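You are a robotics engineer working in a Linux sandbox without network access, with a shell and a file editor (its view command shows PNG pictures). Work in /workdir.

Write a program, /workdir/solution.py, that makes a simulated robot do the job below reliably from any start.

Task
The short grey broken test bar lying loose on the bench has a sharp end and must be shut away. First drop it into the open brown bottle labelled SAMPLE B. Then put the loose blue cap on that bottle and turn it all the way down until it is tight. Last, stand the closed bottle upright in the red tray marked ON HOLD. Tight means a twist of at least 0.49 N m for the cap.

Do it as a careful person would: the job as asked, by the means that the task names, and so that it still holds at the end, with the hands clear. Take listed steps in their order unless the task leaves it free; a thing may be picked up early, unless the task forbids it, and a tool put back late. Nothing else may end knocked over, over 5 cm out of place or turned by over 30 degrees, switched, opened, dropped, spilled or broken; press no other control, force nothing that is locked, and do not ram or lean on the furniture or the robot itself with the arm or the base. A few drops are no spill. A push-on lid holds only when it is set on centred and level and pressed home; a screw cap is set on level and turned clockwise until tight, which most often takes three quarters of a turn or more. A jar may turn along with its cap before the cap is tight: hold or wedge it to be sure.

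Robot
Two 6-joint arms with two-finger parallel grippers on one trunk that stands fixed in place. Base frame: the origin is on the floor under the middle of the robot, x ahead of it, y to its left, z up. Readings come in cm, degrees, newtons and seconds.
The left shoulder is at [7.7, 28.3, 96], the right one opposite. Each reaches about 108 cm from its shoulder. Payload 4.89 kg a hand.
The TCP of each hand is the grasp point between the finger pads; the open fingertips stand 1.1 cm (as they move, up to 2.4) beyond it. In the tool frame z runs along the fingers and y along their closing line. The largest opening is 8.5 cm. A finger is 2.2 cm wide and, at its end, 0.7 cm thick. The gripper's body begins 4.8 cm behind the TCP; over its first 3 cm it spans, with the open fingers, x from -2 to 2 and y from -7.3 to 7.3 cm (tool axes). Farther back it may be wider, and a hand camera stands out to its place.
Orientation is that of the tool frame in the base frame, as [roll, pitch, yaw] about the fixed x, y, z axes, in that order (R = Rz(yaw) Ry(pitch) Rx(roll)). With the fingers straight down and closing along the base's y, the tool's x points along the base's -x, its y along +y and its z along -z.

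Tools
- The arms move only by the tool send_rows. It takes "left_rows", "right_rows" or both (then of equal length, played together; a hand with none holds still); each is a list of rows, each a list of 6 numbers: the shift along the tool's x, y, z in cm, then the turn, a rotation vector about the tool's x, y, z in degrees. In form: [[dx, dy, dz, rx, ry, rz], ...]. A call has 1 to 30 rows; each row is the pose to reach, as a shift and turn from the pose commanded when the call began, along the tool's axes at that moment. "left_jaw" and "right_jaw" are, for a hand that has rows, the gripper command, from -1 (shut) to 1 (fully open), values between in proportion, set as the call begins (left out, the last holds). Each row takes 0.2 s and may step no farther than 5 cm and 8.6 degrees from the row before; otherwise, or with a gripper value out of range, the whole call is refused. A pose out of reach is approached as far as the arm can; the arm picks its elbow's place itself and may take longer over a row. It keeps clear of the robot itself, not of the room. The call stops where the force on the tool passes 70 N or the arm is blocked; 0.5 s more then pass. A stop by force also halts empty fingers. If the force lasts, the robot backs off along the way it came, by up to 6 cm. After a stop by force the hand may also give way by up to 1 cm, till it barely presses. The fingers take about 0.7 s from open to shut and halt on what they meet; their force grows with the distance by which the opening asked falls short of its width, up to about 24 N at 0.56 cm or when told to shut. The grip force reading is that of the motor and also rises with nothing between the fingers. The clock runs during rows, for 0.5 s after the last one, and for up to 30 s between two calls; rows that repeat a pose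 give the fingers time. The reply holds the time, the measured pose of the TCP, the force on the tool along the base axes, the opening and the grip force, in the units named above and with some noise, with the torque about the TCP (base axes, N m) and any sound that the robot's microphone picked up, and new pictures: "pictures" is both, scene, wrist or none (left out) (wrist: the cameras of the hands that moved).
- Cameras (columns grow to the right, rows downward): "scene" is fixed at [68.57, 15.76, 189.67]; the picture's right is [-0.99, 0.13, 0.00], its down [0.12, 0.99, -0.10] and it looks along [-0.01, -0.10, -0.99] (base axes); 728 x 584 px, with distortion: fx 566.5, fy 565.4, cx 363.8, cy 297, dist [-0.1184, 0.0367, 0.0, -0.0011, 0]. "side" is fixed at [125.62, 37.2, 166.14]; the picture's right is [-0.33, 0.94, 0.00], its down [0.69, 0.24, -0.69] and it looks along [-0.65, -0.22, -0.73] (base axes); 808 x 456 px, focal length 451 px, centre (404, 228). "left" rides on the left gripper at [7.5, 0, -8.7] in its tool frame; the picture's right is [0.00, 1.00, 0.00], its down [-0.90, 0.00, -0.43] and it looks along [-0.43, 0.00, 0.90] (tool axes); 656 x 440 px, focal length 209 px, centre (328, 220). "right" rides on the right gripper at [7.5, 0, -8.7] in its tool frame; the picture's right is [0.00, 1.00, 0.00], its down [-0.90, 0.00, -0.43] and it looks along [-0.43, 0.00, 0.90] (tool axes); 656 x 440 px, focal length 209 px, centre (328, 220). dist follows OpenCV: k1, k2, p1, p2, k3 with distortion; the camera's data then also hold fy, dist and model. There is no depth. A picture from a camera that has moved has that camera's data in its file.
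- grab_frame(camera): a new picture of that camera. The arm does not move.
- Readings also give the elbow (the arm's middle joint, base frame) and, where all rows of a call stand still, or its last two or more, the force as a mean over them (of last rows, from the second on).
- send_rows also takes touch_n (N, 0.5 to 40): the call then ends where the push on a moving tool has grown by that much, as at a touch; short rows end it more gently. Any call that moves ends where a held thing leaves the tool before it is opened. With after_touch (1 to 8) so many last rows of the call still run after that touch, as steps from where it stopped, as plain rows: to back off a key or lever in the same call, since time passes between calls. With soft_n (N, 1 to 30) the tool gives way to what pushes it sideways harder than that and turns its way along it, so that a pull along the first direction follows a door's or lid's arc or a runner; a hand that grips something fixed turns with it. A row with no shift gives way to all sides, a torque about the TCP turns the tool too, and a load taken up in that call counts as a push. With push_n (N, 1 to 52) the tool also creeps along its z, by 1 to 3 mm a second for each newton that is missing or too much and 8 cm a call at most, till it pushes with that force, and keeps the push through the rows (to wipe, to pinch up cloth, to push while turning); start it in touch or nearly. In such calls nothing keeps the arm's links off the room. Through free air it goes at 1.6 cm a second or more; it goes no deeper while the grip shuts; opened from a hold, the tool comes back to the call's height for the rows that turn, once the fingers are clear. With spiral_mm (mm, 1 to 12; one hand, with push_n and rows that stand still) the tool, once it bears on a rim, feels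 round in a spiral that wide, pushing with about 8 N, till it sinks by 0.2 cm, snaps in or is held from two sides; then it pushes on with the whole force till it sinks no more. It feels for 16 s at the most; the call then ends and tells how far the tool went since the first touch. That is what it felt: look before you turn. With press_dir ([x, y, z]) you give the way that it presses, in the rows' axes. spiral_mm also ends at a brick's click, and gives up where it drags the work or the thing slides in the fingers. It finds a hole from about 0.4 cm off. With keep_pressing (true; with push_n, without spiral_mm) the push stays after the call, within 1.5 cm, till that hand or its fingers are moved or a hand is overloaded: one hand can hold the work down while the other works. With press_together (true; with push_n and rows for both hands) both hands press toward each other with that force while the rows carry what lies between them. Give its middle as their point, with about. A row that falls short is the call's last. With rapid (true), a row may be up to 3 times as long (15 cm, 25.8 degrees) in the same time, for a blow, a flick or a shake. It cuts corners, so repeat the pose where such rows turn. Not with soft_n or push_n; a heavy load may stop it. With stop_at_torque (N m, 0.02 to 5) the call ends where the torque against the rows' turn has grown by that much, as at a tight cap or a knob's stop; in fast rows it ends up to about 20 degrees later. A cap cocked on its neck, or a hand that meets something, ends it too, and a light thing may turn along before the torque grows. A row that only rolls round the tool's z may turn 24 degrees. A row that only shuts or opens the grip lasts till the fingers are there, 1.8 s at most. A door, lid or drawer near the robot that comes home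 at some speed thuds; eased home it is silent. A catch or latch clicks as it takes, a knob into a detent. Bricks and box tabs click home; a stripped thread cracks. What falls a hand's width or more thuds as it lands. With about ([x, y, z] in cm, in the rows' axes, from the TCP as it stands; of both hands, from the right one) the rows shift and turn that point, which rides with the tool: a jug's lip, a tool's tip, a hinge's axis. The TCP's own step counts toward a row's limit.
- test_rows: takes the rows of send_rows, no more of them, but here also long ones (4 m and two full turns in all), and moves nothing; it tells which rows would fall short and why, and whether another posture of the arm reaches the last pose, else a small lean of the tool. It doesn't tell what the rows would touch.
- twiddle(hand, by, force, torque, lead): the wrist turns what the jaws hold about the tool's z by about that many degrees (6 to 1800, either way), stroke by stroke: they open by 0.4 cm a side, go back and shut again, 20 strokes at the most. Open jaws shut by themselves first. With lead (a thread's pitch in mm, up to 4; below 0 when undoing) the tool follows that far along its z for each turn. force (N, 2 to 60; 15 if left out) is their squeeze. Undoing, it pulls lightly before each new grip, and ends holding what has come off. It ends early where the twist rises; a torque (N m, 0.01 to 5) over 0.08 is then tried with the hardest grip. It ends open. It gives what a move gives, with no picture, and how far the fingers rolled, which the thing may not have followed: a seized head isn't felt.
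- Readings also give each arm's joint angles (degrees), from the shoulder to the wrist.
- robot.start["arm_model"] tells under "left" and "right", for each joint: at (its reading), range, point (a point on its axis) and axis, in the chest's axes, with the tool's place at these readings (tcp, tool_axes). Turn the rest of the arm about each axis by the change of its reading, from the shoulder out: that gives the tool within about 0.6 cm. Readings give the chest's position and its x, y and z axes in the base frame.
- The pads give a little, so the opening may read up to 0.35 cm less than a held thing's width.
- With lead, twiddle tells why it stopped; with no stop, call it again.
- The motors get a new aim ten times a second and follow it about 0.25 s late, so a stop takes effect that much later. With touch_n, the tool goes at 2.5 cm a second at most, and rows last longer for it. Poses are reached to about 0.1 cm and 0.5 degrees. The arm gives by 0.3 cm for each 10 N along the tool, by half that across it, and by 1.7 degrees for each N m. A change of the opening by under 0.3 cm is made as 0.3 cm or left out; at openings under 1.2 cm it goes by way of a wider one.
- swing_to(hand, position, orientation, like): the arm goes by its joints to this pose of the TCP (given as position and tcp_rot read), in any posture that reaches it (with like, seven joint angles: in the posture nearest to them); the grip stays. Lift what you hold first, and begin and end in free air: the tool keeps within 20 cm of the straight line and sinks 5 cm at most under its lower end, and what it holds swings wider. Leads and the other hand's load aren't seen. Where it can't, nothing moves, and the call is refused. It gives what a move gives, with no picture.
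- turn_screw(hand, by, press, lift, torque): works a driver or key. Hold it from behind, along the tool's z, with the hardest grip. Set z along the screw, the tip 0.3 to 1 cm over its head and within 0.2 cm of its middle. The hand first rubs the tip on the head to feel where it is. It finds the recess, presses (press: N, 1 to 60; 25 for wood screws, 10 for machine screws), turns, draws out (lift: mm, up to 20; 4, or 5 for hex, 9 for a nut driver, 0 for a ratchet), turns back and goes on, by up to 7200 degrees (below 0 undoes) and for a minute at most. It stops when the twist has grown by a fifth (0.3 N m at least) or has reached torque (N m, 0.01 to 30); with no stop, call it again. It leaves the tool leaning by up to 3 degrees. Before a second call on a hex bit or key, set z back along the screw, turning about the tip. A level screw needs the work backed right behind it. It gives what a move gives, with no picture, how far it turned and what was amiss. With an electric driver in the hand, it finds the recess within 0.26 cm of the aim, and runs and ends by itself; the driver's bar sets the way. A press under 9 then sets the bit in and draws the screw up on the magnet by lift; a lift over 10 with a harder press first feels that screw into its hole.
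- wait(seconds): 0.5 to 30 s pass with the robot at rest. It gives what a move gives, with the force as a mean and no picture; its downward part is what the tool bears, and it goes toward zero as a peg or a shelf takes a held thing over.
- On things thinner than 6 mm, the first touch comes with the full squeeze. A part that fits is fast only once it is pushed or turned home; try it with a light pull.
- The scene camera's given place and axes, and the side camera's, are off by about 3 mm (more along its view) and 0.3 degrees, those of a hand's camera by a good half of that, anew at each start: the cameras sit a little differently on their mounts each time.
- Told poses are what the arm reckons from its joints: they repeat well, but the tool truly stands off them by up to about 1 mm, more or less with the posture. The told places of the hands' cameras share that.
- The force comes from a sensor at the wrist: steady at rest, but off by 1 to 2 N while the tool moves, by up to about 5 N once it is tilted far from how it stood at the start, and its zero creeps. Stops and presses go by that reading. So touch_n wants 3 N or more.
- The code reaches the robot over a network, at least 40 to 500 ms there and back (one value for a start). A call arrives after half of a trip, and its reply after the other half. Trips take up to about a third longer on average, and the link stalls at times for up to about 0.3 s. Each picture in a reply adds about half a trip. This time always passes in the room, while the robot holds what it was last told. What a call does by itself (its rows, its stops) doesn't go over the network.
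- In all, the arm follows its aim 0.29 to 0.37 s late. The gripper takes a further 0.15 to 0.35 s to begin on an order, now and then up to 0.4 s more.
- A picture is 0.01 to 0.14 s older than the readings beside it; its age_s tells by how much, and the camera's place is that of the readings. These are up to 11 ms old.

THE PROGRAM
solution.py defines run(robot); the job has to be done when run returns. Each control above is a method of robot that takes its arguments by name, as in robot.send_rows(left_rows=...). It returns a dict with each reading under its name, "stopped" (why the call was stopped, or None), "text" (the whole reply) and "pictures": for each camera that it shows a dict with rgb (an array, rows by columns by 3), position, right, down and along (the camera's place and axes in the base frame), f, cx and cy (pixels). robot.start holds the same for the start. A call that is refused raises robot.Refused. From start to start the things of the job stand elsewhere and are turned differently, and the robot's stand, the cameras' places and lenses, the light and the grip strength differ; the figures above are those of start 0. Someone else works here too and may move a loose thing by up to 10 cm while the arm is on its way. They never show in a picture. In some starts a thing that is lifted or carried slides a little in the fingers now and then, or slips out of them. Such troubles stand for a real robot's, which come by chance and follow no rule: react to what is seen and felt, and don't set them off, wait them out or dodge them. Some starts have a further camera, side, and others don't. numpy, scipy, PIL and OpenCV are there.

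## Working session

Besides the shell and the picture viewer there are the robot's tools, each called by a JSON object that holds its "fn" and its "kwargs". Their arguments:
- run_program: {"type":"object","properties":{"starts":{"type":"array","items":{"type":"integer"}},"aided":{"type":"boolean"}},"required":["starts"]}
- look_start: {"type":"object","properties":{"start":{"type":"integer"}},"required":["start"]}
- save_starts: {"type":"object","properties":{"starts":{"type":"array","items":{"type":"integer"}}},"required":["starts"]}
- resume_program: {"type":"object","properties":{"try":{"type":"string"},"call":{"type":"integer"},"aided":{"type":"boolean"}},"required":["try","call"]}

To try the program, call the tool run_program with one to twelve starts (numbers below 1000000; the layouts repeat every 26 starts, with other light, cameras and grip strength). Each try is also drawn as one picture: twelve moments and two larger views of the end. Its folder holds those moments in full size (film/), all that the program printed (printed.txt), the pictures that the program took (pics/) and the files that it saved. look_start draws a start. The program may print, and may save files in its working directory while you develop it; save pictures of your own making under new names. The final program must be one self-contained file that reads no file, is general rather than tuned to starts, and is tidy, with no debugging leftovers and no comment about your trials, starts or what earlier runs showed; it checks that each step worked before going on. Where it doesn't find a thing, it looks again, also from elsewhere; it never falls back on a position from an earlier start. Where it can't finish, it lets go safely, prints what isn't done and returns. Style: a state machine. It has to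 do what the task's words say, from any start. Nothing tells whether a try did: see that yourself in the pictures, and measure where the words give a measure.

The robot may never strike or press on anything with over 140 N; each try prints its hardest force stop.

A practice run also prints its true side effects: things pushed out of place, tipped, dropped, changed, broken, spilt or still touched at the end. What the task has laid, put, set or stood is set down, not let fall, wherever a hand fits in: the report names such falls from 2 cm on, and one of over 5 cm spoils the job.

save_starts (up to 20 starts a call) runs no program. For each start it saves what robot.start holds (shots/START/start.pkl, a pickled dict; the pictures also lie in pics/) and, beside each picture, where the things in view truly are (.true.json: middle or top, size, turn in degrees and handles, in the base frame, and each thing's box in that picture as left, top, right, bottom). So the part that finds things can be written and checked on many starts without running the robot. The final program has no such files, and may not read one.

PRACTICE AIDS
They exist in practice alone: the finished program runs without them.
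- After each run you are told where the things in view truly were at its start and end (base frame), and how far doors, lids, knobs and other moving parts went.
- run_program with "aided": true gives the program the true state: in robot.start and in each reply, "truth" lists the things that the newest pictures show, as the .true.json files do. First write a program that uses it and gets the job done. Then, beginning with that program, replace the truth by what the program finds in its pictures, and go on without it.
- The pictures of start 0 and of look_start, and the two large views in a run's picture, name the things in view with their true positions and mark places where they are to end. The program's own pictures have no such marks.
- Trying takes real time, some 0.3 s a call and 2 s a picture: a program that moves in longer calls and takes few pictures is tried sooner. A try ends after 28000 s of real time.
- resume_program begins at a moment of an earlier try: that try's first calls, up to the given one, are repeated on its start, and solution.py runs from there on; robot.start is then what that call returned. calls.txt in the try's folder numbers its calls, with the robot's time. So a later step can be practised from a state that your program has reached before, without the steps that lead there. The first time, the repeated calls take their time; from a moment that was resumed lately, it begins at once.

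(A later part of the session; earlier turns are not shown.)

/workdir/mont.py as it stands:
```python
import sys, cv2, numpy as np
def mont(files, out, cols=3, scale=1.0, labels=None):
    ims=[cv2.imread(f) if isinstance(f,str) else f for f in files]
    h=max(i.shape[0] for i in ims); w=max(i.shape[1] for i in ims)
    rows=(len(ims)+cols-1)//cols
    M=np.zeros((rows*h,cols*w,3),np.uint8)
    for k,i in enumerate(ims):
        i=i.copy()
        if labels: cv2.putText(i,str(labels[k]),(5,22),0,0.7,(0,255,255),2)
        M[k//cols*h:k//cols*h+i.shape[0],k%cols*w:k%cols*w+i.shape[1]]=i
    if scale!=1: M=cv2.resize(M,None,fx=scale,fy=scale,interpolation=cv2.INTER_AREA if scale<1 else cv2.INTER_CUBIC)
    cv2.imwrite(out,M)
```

```bash
cd /workdir && sed -n 300,600p src/d_job.py; cat dev/tail.py; cat dev/lib.py; cat build.sh
```

```text
                        ("bottle", planner.bar_taking), ("bar", planner.bar_taking), ("bar", None),
                        ("cap", planner.bar_taking), ("bottle", None)]
        elif "cap" in self.things and not self.things["cap"].upright:
            state, self.plan, remedies = None, None, [("cap", None), ("bottle", None)]
        else:
            state, self.plan = State.INSPECT_BOTTLE, planner.capping()
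            remedies = [("bottle", planner.capping), ("cap", planner.capping), ("cap", None), ("bottle", None)]
        if self.plan:
            return state
        self.plan = planner.rearrangement(remedies)
        if self.plan:
            return State.REARRANGE
        raise Setback("no hand can get at the things as they lie")

    def go_on_with(self, hand):
        """After a setback with a load in hand: try once more, or put it down to take it anew."""
        if self.load_setbacks < 2:
            if hand.load.kind == "bottle" and self.tight:
                return State.STORE_BOTTLE
            if hand.grip in DROP_GRIPS and self.things["bottle"].upright and self.planner.insertion(hand, hand.grip):
                return State.AIM_BAR
        return State.PUT_DOWN

    # -- handling

    def take(self, taking, kind, measured=None):
        """Come at a thing, look at it from near by and close the fingers on it."""
        hand, grip, azimuth = taking
        over, down = self.room.way(hand, grip.pose(self.things[kind], azimuth, grip.stand_off), grip.opening)
        hand.go(over, grip.opening)
        if not hand.other.grip:
            self.mind_bottle(hand)
        hand.go(down)
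        self.room.failed.append(grip.pose(self.things[kind], azimuth))
        view = self.rig.view(hand.name)
        thing = self.sight(kind, [view])
        if kind == "cap" and not thing.lying_down and shows_hollow(view, thing) == thing.upright:
            self.things[kind] = thing.reversed()
            raise Setback("the cap stands the other way up")
        if measured and apart(thing.middle, measured.middle) < 1.4:
            thing = self.things[kind] = measured
        hand.move(grip.pose(thing, azimuth, grip.stand_off - 1.5))
        self.close_in(hand, grip, grip.pose(thing, azimuth))
        self.room.failed.pop()
        position, axes = hand.pose
        self.things[kind] = thing.moved(axes[:, 1] * ((position - thing.at(grip.station)) @ axes[:, 1]), np.eye(3))

    def close_in(self, hand, grip, goal):
        """Feel the last stretch to a thing and close the fingers on it."""
        if hand.feel(goal):
            if not alike(hand.pose, goal, 0.6, 3.0):
                hand.draw_back(grip.stand_off)
                raise Setback("the fingers met something on their way")
            hand.draw_back(0.2)
        hand.close_on(grip)

    def pick_up(self, taking, kind):
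        hand = taking.hand
        self.take(taking, kind)
        hand.load, self.load_setbacks = self.things.pop(kind).seen_from(*hand.pose), 0
        hand.go(line(hand.pose, shifted(hand.pose, UP), 0.5))

    def standing_pose(self, targets):
        """The pose that stands the load on the first of the places that it can get to."""
        hand = self.rig.carrier
        for target in targets:
            put = self.room.approach(hand, hand.grip, target, lift=TRAY_HOVER)
            if put:
                return placing(hand.load, target, hand.grip.pose(target, put[1])[1])
        raise Setback(f"the {hand.load.kind} cannot be brought to its place")

    def set_down(self, pose, height, slack=np.inf):
        """Bring the load that high over its place, lower it till it is borne, and let go."""
        hand = self.rig.carrier
        kind = hand.load.kind
        self.room.travel(hand, shifted(pose, UP * height))
        if not hand.feel(shifted(pose, -1.5 * UP)):
            raise Setback(f"nothing bears the {kind}")
        if hand.pose[0][2] > pose[0][2] + slack:
            raise Setback(f"the {kind} met something on the way down")
        self.things[kind] = hand.load.moved(*pose)
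        hand.let_go()

    def rearrange(self):
        taking, target = self.plan
        self.pick_up(taking, target.kind)
        self.set_down(self.standing_pose([target]), 1.8)
        return State.SURVEY

    def put_down(self):
        thing = self.rig.carrier.carried
        standing, lying = (self.planner.bench_places(thing, thing.middle, lying) for lying in (False, True))
        self.set_down(self.standing_pose(lying if thing.kind == "bar" else standing + lying), 3.0)
        return State.SURVEY

    # -- the bar

    def take_bar(self):
        self.pick_up(self.plan, "bar")
        return State.AIM_BAR

    def bar_pose(self, depth, axes):
        """The pose with these axes in which the bar reaches that far through the middle of the mouth."""
        return self.things["bottle"].at(MOUTH) - axes @ self.rig.carrier.load.at(BAR_LENGTH - depth), axes

    def aim_bar(self):
        """Bring the bar up to the mouth, tip down, while the other hand's camera measures both from the side."""
        hand = self.rig.carrier
        watcher, azimuth = hand.other, self.planner.insertion(hand, hand.grip)[1]
        axes = hand.grip.pose(bar_over(self.things["bottle"], 0), azimuth)[1]
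        self.room.travel(hand, shifted(self.bar_pose(-3.5, axes), -7.0 * heading(azimuth)))
        self.room.travel(watcher, self.planner.watch_pose(watcher, azimuth), OPEN)
        before, first_place = self.rig.view(watcher.name), hand.pose[0]
        self.sight("bottle", [self.rig.view(hand.name), before])
        hand.move(shifted(self.bar_pose(-3.5, axes), -3.5 * heading(azimuth)))
        position, axes = hand.pose
        after = self.rig.view(watcher.name)
        bar = find_held_bar(before, after, position - first_place, hand.carried, hand.grip.station, axes)
        if bar is None:
            raise Setback("I cannot make out the bar between the fingers")
        hand.load = bar.seen_from(position, axes)
        if bar.axis[2] > -cos(17):
            self.load_setbacks += 1
            raise Setback("the bar has turned in the fingers")
        hand.move(shifted(self.bar_pose(-2.0, axes), -2.0 * heading(azimuth)))
        hand.move(self.bar_pose(-1.5, axes))
        return State.DROP_BAR

    def drop_bar(self):
        """Let go only once the bar is well inside the neck and the bottle has not been pushed."""
        hand = self.rig.carrier
        over, inside = hand.pose, self.bar_pose(BAR_DEPTH, hand.pose[1])
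        blocked = hand.feel(inside, 3.5) and not alike(hand.pose, inside, 0.6, 5.0)
        if blocked or not refit([self.rig.view(hand.other.name)], self.things["bottle"], 0.4):
            hand.move(shifted(over, UP))
            raise Setback("the bar met the bottle")
        self.bar_in = self.bar_dropped = True
        hand.let_go()
        return State.SURVEY

    # -- the cap

    def inspect_bottle(self):
        """Look into the bottle for the bar. Two looks half a turn apart also cancel the camera's error."""
        hand = self.plan[1].hand
        hand.camera_error = np.zeros(3)
        over = self.things["bottle"].at(MOUTH + 5.5)
        self.room.travel(hand, hand.downward(over, WOUND - 225), OPEN)
        places, seen = [], self.cap_on
        for roll_left in (WOUND - 225, WOUND - 45, WOUND - 135, WOUND - 315):
            if seen and len(places) >= 2:
                break
            hand.roll(hand.roll_left - roll_left, 15)
            view = self.rig.view(hand.name)
            bottle = self.sight("bottle", [view])
            places.append((bottle.base, hand.pose[1]))
            seen = seen or shows_bar_inside(view, bottle)
        (first, axes), (second, _) = places[:2]
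        if apart(first, second) > 1.3:
            raise Setback("the looks at the bottle disagree")
        hand.camera_error = axes.T @ (first - second) / 2
        self.things["bottle"] = Round(bottle.profile, (first + second) / 2, UP)
        self.bar_seen = seen and (self.bar_seen or not self.cap_on)
        if not seen and not self.bar_sought:
            self.bar_in = False
            raise Setback("I do not see the bar in the bottle")
        self.bar_in = seen or self.bar_dropped
        return State.HOLD_BOTTLE if self.bar_in else State.GIVE_UP

    def hold_bottle(self):
        self.park()
        self.take(self.plan[0], "bottle", measured=self.things["bottle"])
        return State.GRIP_CAP if self.cap_on else State.TAKE_CAP

    def take_cap(self):
        self.pick_up(self.plan[1], "cap")
        return State.SET_CAP

    def set_cap(self):
        """Lower the cap over the neck; where it bears on the rim, feel round for the way down."""
        hand, bottle = self.rig.carrier, self.things["bottle"]
        axes = hand.downward(bottle.at(MOUTH + 3), WOUND)[1]

        def pose(height):
            return placing(hand.load, cap_over(bottle, height), axes)

        def excess():
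            return hand.carried.base[2] - bottle.base[2] - CAP_SEAT

        self.room.travel(hand, pose(MOUTH + 2.0))
        for offset in np.outer([0.0, 0.7, -0.7], heading(self.plan[0].azimuth)):
            hand.move(shifted(pose(MOUTH + 1.5), offset))
            touched = hand.feel(shifted(pose(CAP_SEAT - 0.8), offset), 5.0)
            if touched and excess() > 0.6:
                hand.send([np.zeros(6)] * 3, push_n=8, spiral_mm=8)
            if touched and abs(excess()) < 0.6:
                self.things["bottle"] = Round(CAPPED, bottle.base, UP)
                hand.load, self.cap_on, self.turned = None, True, 0.0
                return State.TURN_CAP
            hand.move(shifted(hand.pose, UP * (MOUTH + 1.5 - CAP_SEAT - excess())))
        raise Setback("the cap does not go over the neck")

    def grip_cap(self):
        """Take the cap on the neck with the wrist wound back. While it is free, it settles level."""
        hand = self.plan[1].hand
        place = SCREW_GRIP.pose(cap_over(self.things["bottle"], CAP_SEAT - 0.25), 0)[0]
        if hand.grip:
            place[:2] = hand.pose[0][:2]
            hand.release()
            hand.roll(hand.roll_left - WOUND, 18)
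            hand.move((place, hand.pose[1]))
            hand.close_on(SCREW_GRIP)
        else:
            self.room.travel(hand, hand.downward(place + 5.0 * UP, WOUND), SCREW_GRIP.opening)
            self.close_in(hand, SCREW_GRIP, hand.downward(place, WOUND))
        return State.TURN_CAP

    def turn_cap(self):
        """One stroke of the wrist, in steps that get short as the twist rises."""
        hand = self.plan[1].hand
        self.rig.call("wait", seconds=0.5)
        zero = hand.reading("moment")[2]
        twist = stroke = firm = 0.0
        while twist < TWIST_AIM and firm < 36:
            step = 20.0 if twist < 0.15 else 6.0
            if hand.roll_left < step + 3:
                return State.GRIP_CAP
            hand.roll(step, 5, **({"push_n": 8} if twist < 0.15 else {}))
            twist = hand.reading("moment")[2] - zero
            stroke, self.turned = stroke + step, self.turned + step
            firm += step * (twist > TIGHT + 0.07)
            if twist > 0.3 and self.turned < 150:
                hand.roll(-stroke, 8)
                self.turned = 150.0
                raise Setback("the cap binds too early")
        self.tight = True
        for hand in self.rig.upper_first:
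            hand.let_go()
        return State.SURVEY

    # -- the tray

    def take_bottle(self):
        self.pick_up(self.plan[0], "bottle")
        return State.STORE_BOTTLE

    def store_bottle(self):
        """Carry the bottle low up to the tray, look at both, then lift it over the wall and stand it down."""
        hand, tray = self.rig.carrier, self.room.tray
        goal = self.standing_pose(self.planner.tray_places())
        way = [shifted(pose, 1.5 * UP) for pose in line((np.r_[hand.pose[0][:2], goal[0][2]], hand.pose[1]), goal, 1.0)]
        clear = [pose for pose in way if self.room.clearance(hand, pose, load=hand.load) > 2.0]
        if clear:
            self.room.travel(hand, clear[-1])
        bottle = slid_bottle(self.rig.view(hand.name), hand.carried)
        if bottle and bottle.lowest < hand.carried.lowest - 0.5:
            hand.load = bottle.seen_from(*hand.pose)
        views = [view for view in map(self.rig.view, self.rig.fixed_cameras) if in_sight(view, tray)]
        for view in views:
            view.hide(placed(hand.load.spheres(), *hand.pose) + [0, 0, 0, 0.8])
        if views and not any(refit_tray(view, tray) for view in views):
            raise Setback("the tray is not where it was")
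        self.set_down(self.standing_pose(self.planner.tray_places()), TRAY_HOVER, slack=2.1)
        return State.SURVEY

    # -- the end, and what went wrong

    def recover(self):
        """Let go of what stands by itself; a load stays in the hand."""
        self.load_setbacks += 1
        for hand in self.rig.upper_first:
            if hand.grip and not hand.load:
                hand.let_go()
        return State.SURVEY

    def give_up(self):
        self.attempt(self.recover)
        if self.rig.carrier:
            self.attempt(self.put_down)
        self.attempt(self.park)
        return State.REPORT

    def report(self):
        steps = (("put the bar into the bottle", self.bar_seen or (self.bar_in and self.bar_dropped)),
                 ("turn the cap tight", self.tight), ("stand the bottle in the red tray", self.stored))
        for step, done in steps:
            print(f"{'Done' if done else 'Not done'}: {step}.")
        if self.bar_in and self.bar_dropped and not self.bar_seen:
            print("The bar was let go inside the mouth, but I could not see it in the bottle.")


def run(robot):
    Job(robot).run()


# ================= development logging (never in the final program)
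import pickle, sys, traceback, builtins
np.set_printoptions(precision=2, suppress=True, linewidth=200)
NAMES = {'pulled bar half': 'bar', 'lab bottle': 'bottle', 'cap': 'cap', 'red hold tray': 'tray'}
LOG = []
LINES = []
TRUE = {}
def print(*a):
    line = ' '.join(str(x) for x in a); LINES.append(line)
    if line.startswith(('Setback', 'Not done', '!', 'The bar')): builtins.print(len(LOG), line[:150])
def err(kind, thing):
    t = TRUE.get(kind)
    return None if t is None or thing is None else thing.middle - np.array(t['centre'])
_fhb = find_held_bar
def find_held_bar(before, after, shift, bar, station, axes):
    f = _fhb(before, after, shift, bar, station, axes); t = TRUE.get('bar')
    print('   held', len(LOG), 'belief err', err('bar', bar), 'true tilt', t and t['tilt'], 'fit err', err('bar', f), 'fit pitch', f and round(float(np.degrees(np.cross(bar.axis, f.axis) @ axes[:, 1])), 1))
    return f
_sb = slid_bottle
def slid_bottle(view, bottle):
    f = _sb(view, bottle)
    print('   slid', len(LOG), 'belief err', err('bottle', bottle), 'fit err', err('bottle', f), f and np.round(view.support(f, 'dark'), 2))
    return f
_rt = refit_tray
def refit_tray(view, tray):
    f = _rt(view, tray)
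    print('   tray', len(LOG), f and f.middle - tray.middle, np.round(view.support(f or tray, 'red'), 2))
    return f
_refit = refit
def refit(views, thing, reach=1.8):
    f = _refit(views, thing, reach)
    print('   refit', len(LOG), sys._getframe(1).f_code.co_name, thing.kind, 'err', err(thing.kind, f) if f else 'FAILED', 'was', err(thing.kind, thing), [np.round(v.support(f or thing, cue_for(thing)), 2) for v in views])
    return f
class Dev(Job):
    def __init__(self, robot):
        super().__init__(robot)
        call = self.rig.call
        def logged(control, **a):
            rep = call(control, **a)
            fr = sys._getframe(1); names = []
            while fr and len(names) < 10:
                names.append(fr.f_code.co_name); fr = fr.f_back
            for t in rep.get('truth') or []:
                if t['name'] in NAMES: TRUE[NAMES[t['name']]] = t
            LOG.append(dict(n=len(LOG), control=control, who=names, args={k: v for k, v in a.items() if 'rows' not in k}, readings={k: v for k, v in self.rig.readings.items() if k not in ('pictures', 'truth')},
                            pictures={k: {**v, 'rgb': cv2.imencode('.png', v['rgb'])[1]} for k, v in (rep.get('pictures') or {}).items()}, truth=rep.get('truth'),
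                            things={k: (t.profile, t.base, t.axis) for k, t in self.things.items()}, loads={h.name: (h.load.profile, h.load.base, h.load.axis) for h in self.rig.hands if h.load},
                            tray=self.room.tray and (*self.room.tray.middle[:2], self.room.tray.azimuth)))
            extra = [l for l in rep['text'].split('\n') if l and not l.startswith(('left', 'right', 'chest', 'clock'))] if control != 'grab_frame' else []
            extra = [l for l in extra if 'changed by as much' not in l]
            if extra: print('   @', len(LOG), self.rig.readings['clock'], [l[:110] for l in extra])
            if 'turn_cap' in names and control == 'send_rows' and 'roll' in names:
                h = self.plan[1].hand
                if h.reading('moment')[2] > 0.14: print('   turn', self.turned, h.pose[0], h.reading('moment'), h.other.reading('moment'), h.reading('gripper_force'))
            return rep
        self.rig.call = logged
    def attempt(self, step):
        print(step.__name__.upper())
        def wrapped():
            try: return step()
            except Setback: raise
            except Exception:
                print('! ' + traceback.format_exc()); raise
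        wrapped.__name__ = step.__name__
        return super().attempt(wrapped)
    def survey(self):
        state = super().survey()
        print('   t', self.rig.readings['clock'], 'n', len(LOG), {k: (t.middle.round(1).tolist(), t.axis.round(1).tolist()) for k, t in self.things.items()}, 'tray', self.room.tray.middle[:2], 'cap_on', self.cap_on)
        return state
    def choose(self):
        state = super().choose()
        def d(p):
            if isinstance(p, Taking): return (p.hand.name, p.grip.slant, p.grip.station, p.azimuth and round(p.azimuth))
            if isinstance(p, Round): return p.middle.round(1).tolist(), p.axis.round(1).tolist()
            return [d(x) for x in p] if p else None
        print('   plan', d(self.plan))
        return state
JOB = Dev
def run(robot):
    try:
        JOB(robot).run()
    finally:
        pickle.dump(LOG, open('log.pkl', 'wb')); open('dev.txt', 'w').write('\n'.join(LINES) + '\n')
import sys; sys.path.insert(0,'/workdir')
import pickle, time, glob, os
exec(''.join(open(f'/workdir/src/{f}.py').read() for f in ('a_geometry','b_vision','c_motion','d_job')))
from mont import mont
np.set_printoptions(precision=2, suppress=True, linewidth=200)
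NAMES = {'pulled bar half': 'bar', 'lab bottle': 'bottle', 'cap': 'cap', 'red hold tray': 'tray'}
def load(p): return pickle.load(open(p+'/log.pkl','rb'))
def pic(e):
    (k,v),=e['pictures'].items()
    return k,{**v,'rgb':cv2.imdecode(v['rgb'],1)}
def true(e): return {NAMES[t['name']]:t for t in e['truth'] or [] if t['name'] in NAMES}
def pose(e,h):
    r=e['readings']; return np.array(r[h+'_position']),Rotation.from_euler('xyz',r[h+'_tcp_rot'],degrees=True).as_matrix()
def view(e):
    k,p=pic(e)
    sp=[placed(gripper_spheres(round(float(e['readings'][h+'_gripper_width']),1)),*pose(e,h)) for h in ('left','right')]
    return View(p,np.vstack(sp))
def crop(v,P,r=60,z=3,gamma=0.6):
    u=v.project(np.array(P)); im=cv2.getRectSubPix(np.ascontiguousarray(v.picture['rgb'][...,::-1]),(2*r,2*r),(float(u[0]),float(u[1])))
    return cv2.resize((255*(im/255.)**gamma).astype(np.uint8),None,fx=z,fy=z,interpolation=cv2.INTER_CUBIC)
#!/bin/bash
cd /workdir
cat src/a_geometry.py src/b_vision.py src/c_motion.py src/d_job.py > solution.py
for f in "$@"; do cat dev/$f.py >> solution.py; done
python3 -m pyflakes solution.py 2>/dev/null; python3 -c "import ast;ast.parse(open('solution.py').read())"
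```

```bash
cd /workdir && ./build.sh tail
```

```text
(no output)
```

{"fn": "run_program", "kwargs": {"starts": [14,16,17,18,19,20], "aided": true}}

```text
start 14: the program ran to its end; ended at 275 s after 121 calls; force stops 0; side effects: none; picture: runs/016_start14/film.png
truly, at the start (base frame, cm): pulled bar half middle [75.0, 12.1, 80.8], turned 90.0 degrees; lab bottle middle [85.6, -17.5, 86.8], turned 37.0 degrees; red hold tray middle [104.3, 2.1, 81.5], turned -100.0 degrees
truly, at the end (base frame, cm): lab bottle middle [103.6, 1.2, 87.2], turned 47.0 degrees; red hold tray middle [104.3, 2.1, 81.5], turned -100.0 degrees
truly, parts that move: third gauging bench drawer slides from 0 (shut) to 380 (open) mm: 0 at the start, 0 to 0 on the way, 0 at the end; fourth gauging bench top drawer slides from 0 (shut) to 380 (open) mm: 0 at the start, 0 to 0 on the way, 0 at the end; fourth gauging bench middle drawer slides from 0 (shut) to 380 (open) mm: 0 at the start, 0 to 0 on the way, 0 at the end

start 16: the program ran to its end; ended at 324 s after 153 calls; force stops 0; side effects: none; picture: runs/016_start16/film.png
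truly, at the start (base frame, cm): pulled bar half middle [80.0, 17.0, 80.8], turned 90.0 degrees; lab bottle middle [84.7, -18.0, 86.8], turned -176.0 degrees; red hold tray middle [97.0, 11.0, 81.5], turned 166.0 degrees
truly, at the end (base frame, cm): lab bottle middle [96.9, 11.1, 87.2], turned -160.0 degrees; red hold tray middle [97.0, 11.0, 81.5], turned 166.0 degrees
truly, parts that move: third gauging bench drawer slides from 0 (shut) to 380 (open) mm: 0 at the start, 0 to 0 on the way, 0 at the end; fourth gauging bench top drawer slides from 0 (shut) to 380 (open) mm: 0 at the start, 0 to 0 on the way, 0 at the end
37 Setback in rearrange: the right hand lost what it held.
48 Setback in rearrange: the fingers met something on their way.
60 Setback in rearrange: the right hand lost what it held.

start 17: the program ran to its end; ended at 206 s after 105 calls; force stops 0; side effects: none; picture: runs/016_start17/film.png
truly, at the start (base frame, cm): pulled bar half middle [75.0, 22.0, 80.8], turned 90.0 degrees; lab bottle middle [68.5, -1.8, 86.8], turned 14.0 degrees; red hold tray middle [105.1, 14.2, 81.5], turned 15.0 degrees
truly, at the end (base frame, cm): lab bottle middle [104.6, 14.7, 87.2], turned 31.0 degrees; red hold tray middle [105.1, 14.2, 81.5], turned 15.0 degrees
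truly, parts that move: third gauging bench drawer slides from 0 (shut) to 380 (open) mm: 0 at the start, 0 to 0 on the way, 0 at the end; fourth gauging bench top drawer slides from 0 (shut) to 380 (open) mm: 0 at the start, 0 to 0 on the way, 0 at the end

start 18: the program ran to its end; ended at 217 s after 106 calls; force stops 0; side effects: none; picture: runs/016_start18/film.png
truly, at the start (base frame, cm): pulled bar half middle [75.0, 17.0, 80.8], turned 90.0 degrees; lab bottle middle [64.3, -6.8, 86.8], turned 109.0 degrees; red hold tray middle [91.9, 12.3, 81.5], turned -80.0 degrees
truly, at the end (base frame, cm): lab bottle middle [92.2, 11.8, 87.2], turned 108.0 degrees; red hold tray middle [91.9, 12.3, 81.5], turned -80.0 degrees
truly, parts that move: third gauging bench drawer slides from 0 (shut) to 380 (open) mm: 0 at the start, 0 to 0 on the way, 0 at the end; fourth gauging bench top drawer slides from 0 (shut) to 380 (open) mm: 0 at the start, 0 to 0 on the way, 0 at the end; fourth gauging bench middle drawer slides from 0 (shut) to 380 (open) mm: 0 at the start, 0 to 0 on the way, 0 at the end

start 19: the program ran to its end; ended at 270 s after 123 calls; force stops 0; side effects: none; picture: runs/016_start19/film.png
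truly, at the start (base frame, cm): pulled bar half middle [75.0, 12.0, 80.8], turned 90.0 degrees; lab bottle middle [86.1, -20.7, 86.8], turned -93.0 degrees; red hold tray middle [103.5, 6.0, 81.5], turned 24.0 degrees
truly, at the end (base frame, cm): lab bottle middle [103.6, 6.0, 87.2], turned -80.0 degrees; red hold tray middle [103.5, 6.0, 81.5], turned 24.0 degrees
truly, parts that move: third gauging bench drawer slides from 0 (shut) to 380 (open) mm: 0 at the start, 0 to 0 on the way, 0 at the end; fourth gauging bench top drawer slides from 0 (shut) to 380 (open) mm: 0 at the start, 0 to 0 on the way, 0 at the end; fourth gauging bench middle drawer slides from 0 (shut) to 380 (open) mm: 0 at the start, 0 to 0 on the way, 0 at the end

start 20: the program ran to its end; ended at 286 s after 121 calls; force stops 0; side effects: none; picture: runs/016_start20/film.png
truly, at the start (base frame, cm): pulled bar half middle [75.0, 17.1, 80.8], turned 90.0 degrees; lab bottle middle [77.6, -17.6, 86.8], turned 10.0 degrees; red hold tray middle [100.1, 10.9, 81.5], turned 138.0 degrees
truly, at the end (base frame, cm): lab bottle middle [99.2, 11.2, 87.2], turned 37.0 degrees; red hold tray middle [100.1, 10.9, 81.5], turned 138.0 degrees
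truly, parts that move: third gauging bench drawer slides from 0 (shut) to 380 (open) mm: 0 at the start, 0 to 0 on the way, 0 at the end; fourth gauging bench top drawer slides from 0 (shut) to 380 (open) mm: 0 at the start, 0 to 0 on the way, 0 at the end; fourth gauging bench middle drawer slides from 0 (shut) to 380 (open) mm: 0 at the start, 0 to 0 on the way, 0 at the end
```

```bash
cd /workdir && for s in 14 16; do echo "=== $s"; cut -c1-220 runs/016_start$s/dev.txt; done
```

```text
=== 14
SURVEY
   t 6.1 n 3 {'bottle': ([85.6, -17.8, 86.8], [0.0, 0.0, 1.0]), 'cap': ([76.9, -15.4, 81.3], [0.0, 0.0, 1.0]), 'bar': ([75.0, 11.6, 80.8], [0.0, -1.0, 0.0])} tray [104.29   1.69] cap_on False
CHOOSE
   plan ('left', 100, 3.4, -24)
TAKE_BAR
   refit 6 mind_bottle bottle err [-0.01 -0.32  0.  ] was [-0.01 -0.32  0.  ] [array([0.99, 1.  ])]
   refit 8 sight bar err [ 0.14 -0.9  -0.05] was [-0.05 -0.55 -0.05] [array([0.84, 1.  ])]
AIM_BAR
   refit 17 sight bottle err [0.27 0.63 0.  ] was [-0.01 -0.32  0.  ] [array([0.36, 0.33]), array([0.91, 1.  ])]
   held 19 belief err [-0.06 -0.06 -0.99] true tilt 180 fit err [-0.06 -0.06  0.01] fit pitch 0.0
DROP_BAR
   refit 23 drop_bar bottle err [0.31 0.68 0.  ] was [0.27 0.63 0.  ] [array([0.91, 0.88])]
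   @ 24 52.8 ['heard: thud']
SURVEY
   t 64.8 n 28 {'bottle': ([85.3, -18.1, 86.8], [0.0, 0.0, 1.0]), 'cap': ([76.9, -15.4, 81.3], [0.0, 0.0, 1.0])} tray [104.29   1.68] cap_on False
CHOOSE
   plan [('right', 55, 7.0, 17), ([73.0, 0.0, 86.8], [0.0, 0.0, 1.0])]
REARRANGE
   refit 30 mind_bottle bottle err [0.55 0.48 0.  ] was [-0.03 -0.4   0.  ] [array([0.93, 1.  ])]
   refit 32 sight bottle err [0.76 0.56 0.  ] was [-0.03 -0.4   0.  ] [array([0.91, 1.  ])]
SURVEY
   t 98.3 n 42 {'bottle': ([72.4, -1.1, 86.8], [0.0, 0.0, 1.0]), 'cap': ([76.9, -15.5, 81.3], [0.0, 0.0, 1.0])} tray [104.3    1.69] cap_on False
CHOOSE
   plan [('left', 65, 5.6, -33), ('right', 0, 1.3, 166)]
INSPECT_BOTTLE
   refit 44 sight bottle err [0.34 0.29 0.  ] was [ 0.15 -0.47  0.  ] [array([0.98, 1.  ])]
   refit 46 sight bottle err [0.02 0.01 0.  ] was [0.34 0.29 0.  ] [array([0.89, 1.  ])]
HOLD_BOTTLE
   refit 50 mind_bottle bottle err [ 0.06 -0.38  0.  ] was [0.18 0.15 0.  ] [array([0.97, 0.75])]
   refit 52 sight bottle err [ 0.41 -0.62  0.  ] was [0.18 0.15 0.  ] [array([1., 1.])]
TAKE_CAP
   refit 59 sight cap err [0.18 0.1  0.  ] was [-0.09 -0.46  0.  ] [array([1., 1.])]
SET_CAP
   @ 67 164.1 ['the right tool went since the first touch: [0.16, 0.19, -1.55]', 'stopped in row 3 (right hand): it sank and bears again, or is held from two sides; the commanded pose is now t']
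TURN_CAP
GRIP_CAP
TURN_CAP
   turn 400.0 [72.62 -0.24 94.27] [-0.09 -0.18  0.57] [-0.09  0.3  -0.44] 25.4
   turn 420.0 [72.62 -0.23 94.27] [0.   0.09 0.74] [-0.19 -0.04 -0.63] 25.1
SURVEY
   t 233.4 n 103 {'bottle': ([72.4, -0.7, 87.1], [0.0, 0.0, 1.0])} tray [104.3    1.69] cap_on True
CHOOSE
   plan [('right', 55, 7.0, 32), ([104.3, 1.7, 87.5], [0.0, 0.0, 1.0])]
TAKE_BOTTLE
   refit 105 mind_bottle bottle err [0.56 0.38 0.3 ] was [-0.11 -0.39  0.3 ] [array([0.98, 1.  ])]
   refit 107 sight bottle err [0.73 0.49 0.3 ] was [-0.11 -0.39  0.3 ] [array([0.93, 1.  ])]
STORE_BOTTLE
   slid 113 belief err [0.67 0.47 0.38] fit err [0.52 0.4  0.4 ] [0.94 0.48]
   tray 115 [-0.03  0.    0.  ] [1.   0.63]
SURVEY
   t 274.4 n 121 {'bottle': ([103.5, 0.8, 87.1], [0.0, 0.0, 1.0])} tray [104.29   1.68] cap_on True
CHOOSE
   plan [('right', 55, 7.0, 32), ([104.3, 1.7, 87.5], [0.0, 0.0, 1.0])]
REPORT
Done: put the bar into the bottle.
Done: turn the cap tight.
Done: stand the bottle in the red tray.
=== 16
SURVEY
   t 6.0 n 3 {'bottle': ([84.9, -18.0, 86.8], [0.0, 0.0, 1.0]), 'cap': ([82.1, -10.1, 81.3], [0.0, 0.0, 1.0]), 'bar': ([80.2, 16.9, 80.8], [-0.0, -1.0, 0.0])} tray [97.18 11.01] cap_on False
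CHOOSE
   plan ('left', 100, 3.4, -19)
TAKE_BAR
   refit 6 mind_bottle bottle err [ 0.24 -0.04  0.  ] was [ 0.24 -0.04  0.  ] [array([0.99, 1.  ])]
   refit 8 sight bar err [ 0.2   0.02 -0.05] was [ 0.23 -0.12 -0.05] [array([0.98, 1.  ])]
AIM_BAR
   refit 17 sight bottle err [-0.13  0.03  0.  ] was [ 0.24 -0.04  0.  ] [array([0.99, 0.33]), array([0.74, 1.  ])]
   held 19 belief err [ 0.02 -0.03  0.07] true tilt 180 fit err [-0.13  0.08  0.27] fit pitch 1.5
DROP_BAR
   refit 23 drop_bar bottle err [0.11 0.45 0.  ] was [-0.13  0.03  0.  ] [array([0.95, 0.88])]
SURVEY
   t 61.9 n 28 {'bottle': ([84.9, -18.0, 86.8], [0.0, 0.0, 1.0]), 'cap': ([82.1, -10.1, 81.3], [0.0, 0.0, 1.0])} tray [97.18 11.01] cap_on False
CHOOSE
   plan [('right', 55, 7.0, 17), ([76.0, 3.0, 86.8], [0.0, 0.0, 1.0])]
REARRANGE
   refit 30 mind_bottle bottle err [0.24 0.3  0.  ] was [ 0.24 -0.04  0.  ] [array([0.84, 1.  ])]
   refit 32 sight bottle err [0.61 0.26 0.  ] was [ 0.24 -0.04  0.  ] [array([0.87, 1.  ])]
   @ 37 80.8 ['stopped in row 8 (right hand): the held thing left the tool; the commanded pose is now the measured one']
Setback in rearrange: the right hand lost what it held.
RECOVER
SURVEY
   t 85.8 n 39 {'bottle': ([83.5, -8.2, 86.8], [0.0, 0.0, 1.0]), 'cap': ([80.3, -2.7, 82.3], [-0.5, 0.9, 0.0])} tray [97.18 11.01] cap_on False
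CHOOSE
   plan [('right', 25, 1.3, 28), ([76.0, 6.0, 81.3], [0.0, 0.0, 1.0])]
REARRANGE
   refit 42 mind_bottle bottle err [-0.2   0.29  0.  ] was [ 0.18 -0.03  0.  ] [array([0.77, 1.  ])]
   refit 44 sight cap err [-0.65  0.91  1.03] was [0.01 0.33 1.03] [array([0.88, 1.  ])]
Setback in rearrange: the fingers met something on their way.
RECOVER
SURVEY
   t 108.8 n 51 {'bottle': ([83.5, -8.2, 86.8], [0.0, 0.0, 1.0]), 'cap': ([80.3, -2.7, 82.3], [-0.5, 0.9, 0.0])} tray [97.18 11.01] cap_on False
CHOOSE
   plan [('right', 45, 1.3, 28), ([76.0, 6.0, 81.3], [0.0, 0.0, 1.0])]
REARRANGE
   refit 53 mind_bottle bottle err [ 0.05 -0.12  0.  ] was [ 0.18 -0.03  0.  ] [array([0.78, 1.  ])]
   refit 55 sight cap err [-0.55  0.97  1.03] was [0.01 0.33 1.03] [array([0.66, 1.  ])]
   @ 60 128.1 ['stopped in row 13 (right hand): the held thing left the tool; the commanded pose is now the measured one']
Setback in rearrange: the right hand lost what it held.
RECOVER
SURVEY
   t 134.5 n 62 {'bottle': ([83.5, -8.2, 86.8], [0.0, 0.0, 1.0]), 'cap': ([80.6, -0.1, 81.3], [0.0, 0.0, 1.0])} tray [97.18 11.01] cap_on False
CHOOSE
   plan [('right', 55, 7.0, 24), ([76.0, 15.0, 86.8], [0.0, 0.0, 1.0])]
REARRANGE
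   refit 64 mind_bottle bottle err [0.17 0.38 0.  ] was [ 0.21 -0.03  0.  ] [array([0.98, 1.  ])]
   refit 66 sight bottle err [0.45 0.45 0.  ] was [ 0.21 -0.03  0.  ] [array([0.94, 1.  ])]
SURVEY
   t 167.4 n 76 {'bottle': ([75.8, 14.5, 86.8], [0.0, 0.0, 1.0]), 'cap': ([80.6, -0.1, 81.3], [0.0, 0.0, 1.0])} tray [97.18 11.01] cap_on False
CHOOSE
   plan [('right', 65, 5.6, 39), ('left', 0, 1.3, 136)]
INSPECT_BOTTLE
   refit 78 sight bottle err [-0.05  0.03  0.  ] was [ 0.23 -0.1   0.  ] [array([0.93, 1.  ])]
   refit 80 sight bottle err [ 0.13 -0.08  0.  ] was [-0.05  0.03  0.  ] [array([0.99, 1.  ])]
HOLD_BOTTLE
   refit 83 mind_bottle bottle err [0.39 0.54 0.  ] was [ 0.04 -0.03  0.  ] [array([0.96, 0.79])]
   refit 85 sight bottle err [0.57 0.63 0.  ] was [ 0.04 -0.03  0.  ] [array([0.92, 1.  ])]
TAKE_CAP
   refit 92 sight cap err [0.08 0.03 0.  ] was [0.23 0.01 0.  ] [array([1., 1.])]
SET_CAP
TURN_CAP
GRIP_CAP
TURN_CAP
   turn 400.0 [75.68 14.55 94.16] [0.04 0.19 0.54] [-0.31  0.43 -0.36] 41.9
   turn 420.0 [75.67 14.54 94.16] [0.14 0.39 0.73] [-0.33  0.27 -0.52] 42.6
SURVEY
   t 288.4 n 135 {'bottle': ([75.8, 14.5, 87.1], [0.0, 0.0, 1.0])} tray [97.18 11.01] cap_on True
CHOOSE
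   plan [('left', 55, 7.0, -21), ([97.2, 11.0, 87.5], [0.0, 0.0, 1.0])]
TAKE_BOTTLE
   refit 137 mind_bottle bottle err [0.05 0.01 0.3 ] was [ 0.23 -0.03  0.3 ] [array([0.89, 1.  ])]
   refit 139 sight bottle err [ 0.26 -0.04  0.3 ] was [ 0.23 -0.03  0.3 ] [array([0.83, 1.  ])]
STORE_BOTTLE
   slid 145 belief err [ 0.21 -0.07  1.38] fit err None None
   tray 147 [-0.03  0.03  0.  ] [1.   0.65]
SURVEY
   t 323.9 n 153 {'bottle': ([97.1, 11.0, 87.1], [0.0, 0.0, 1.0])} tray [97.18 11.01] cap_on True
CHOOSE
   plan [('left', 55, 7.0, -21), ([97.2, 11.0, 87.5], [0.0, 0.0, 1.0])]
REPORT
Done: put the bar into the bottle.
Done: turn the cap tight.
Done: stand the bottle in the red tray.
```

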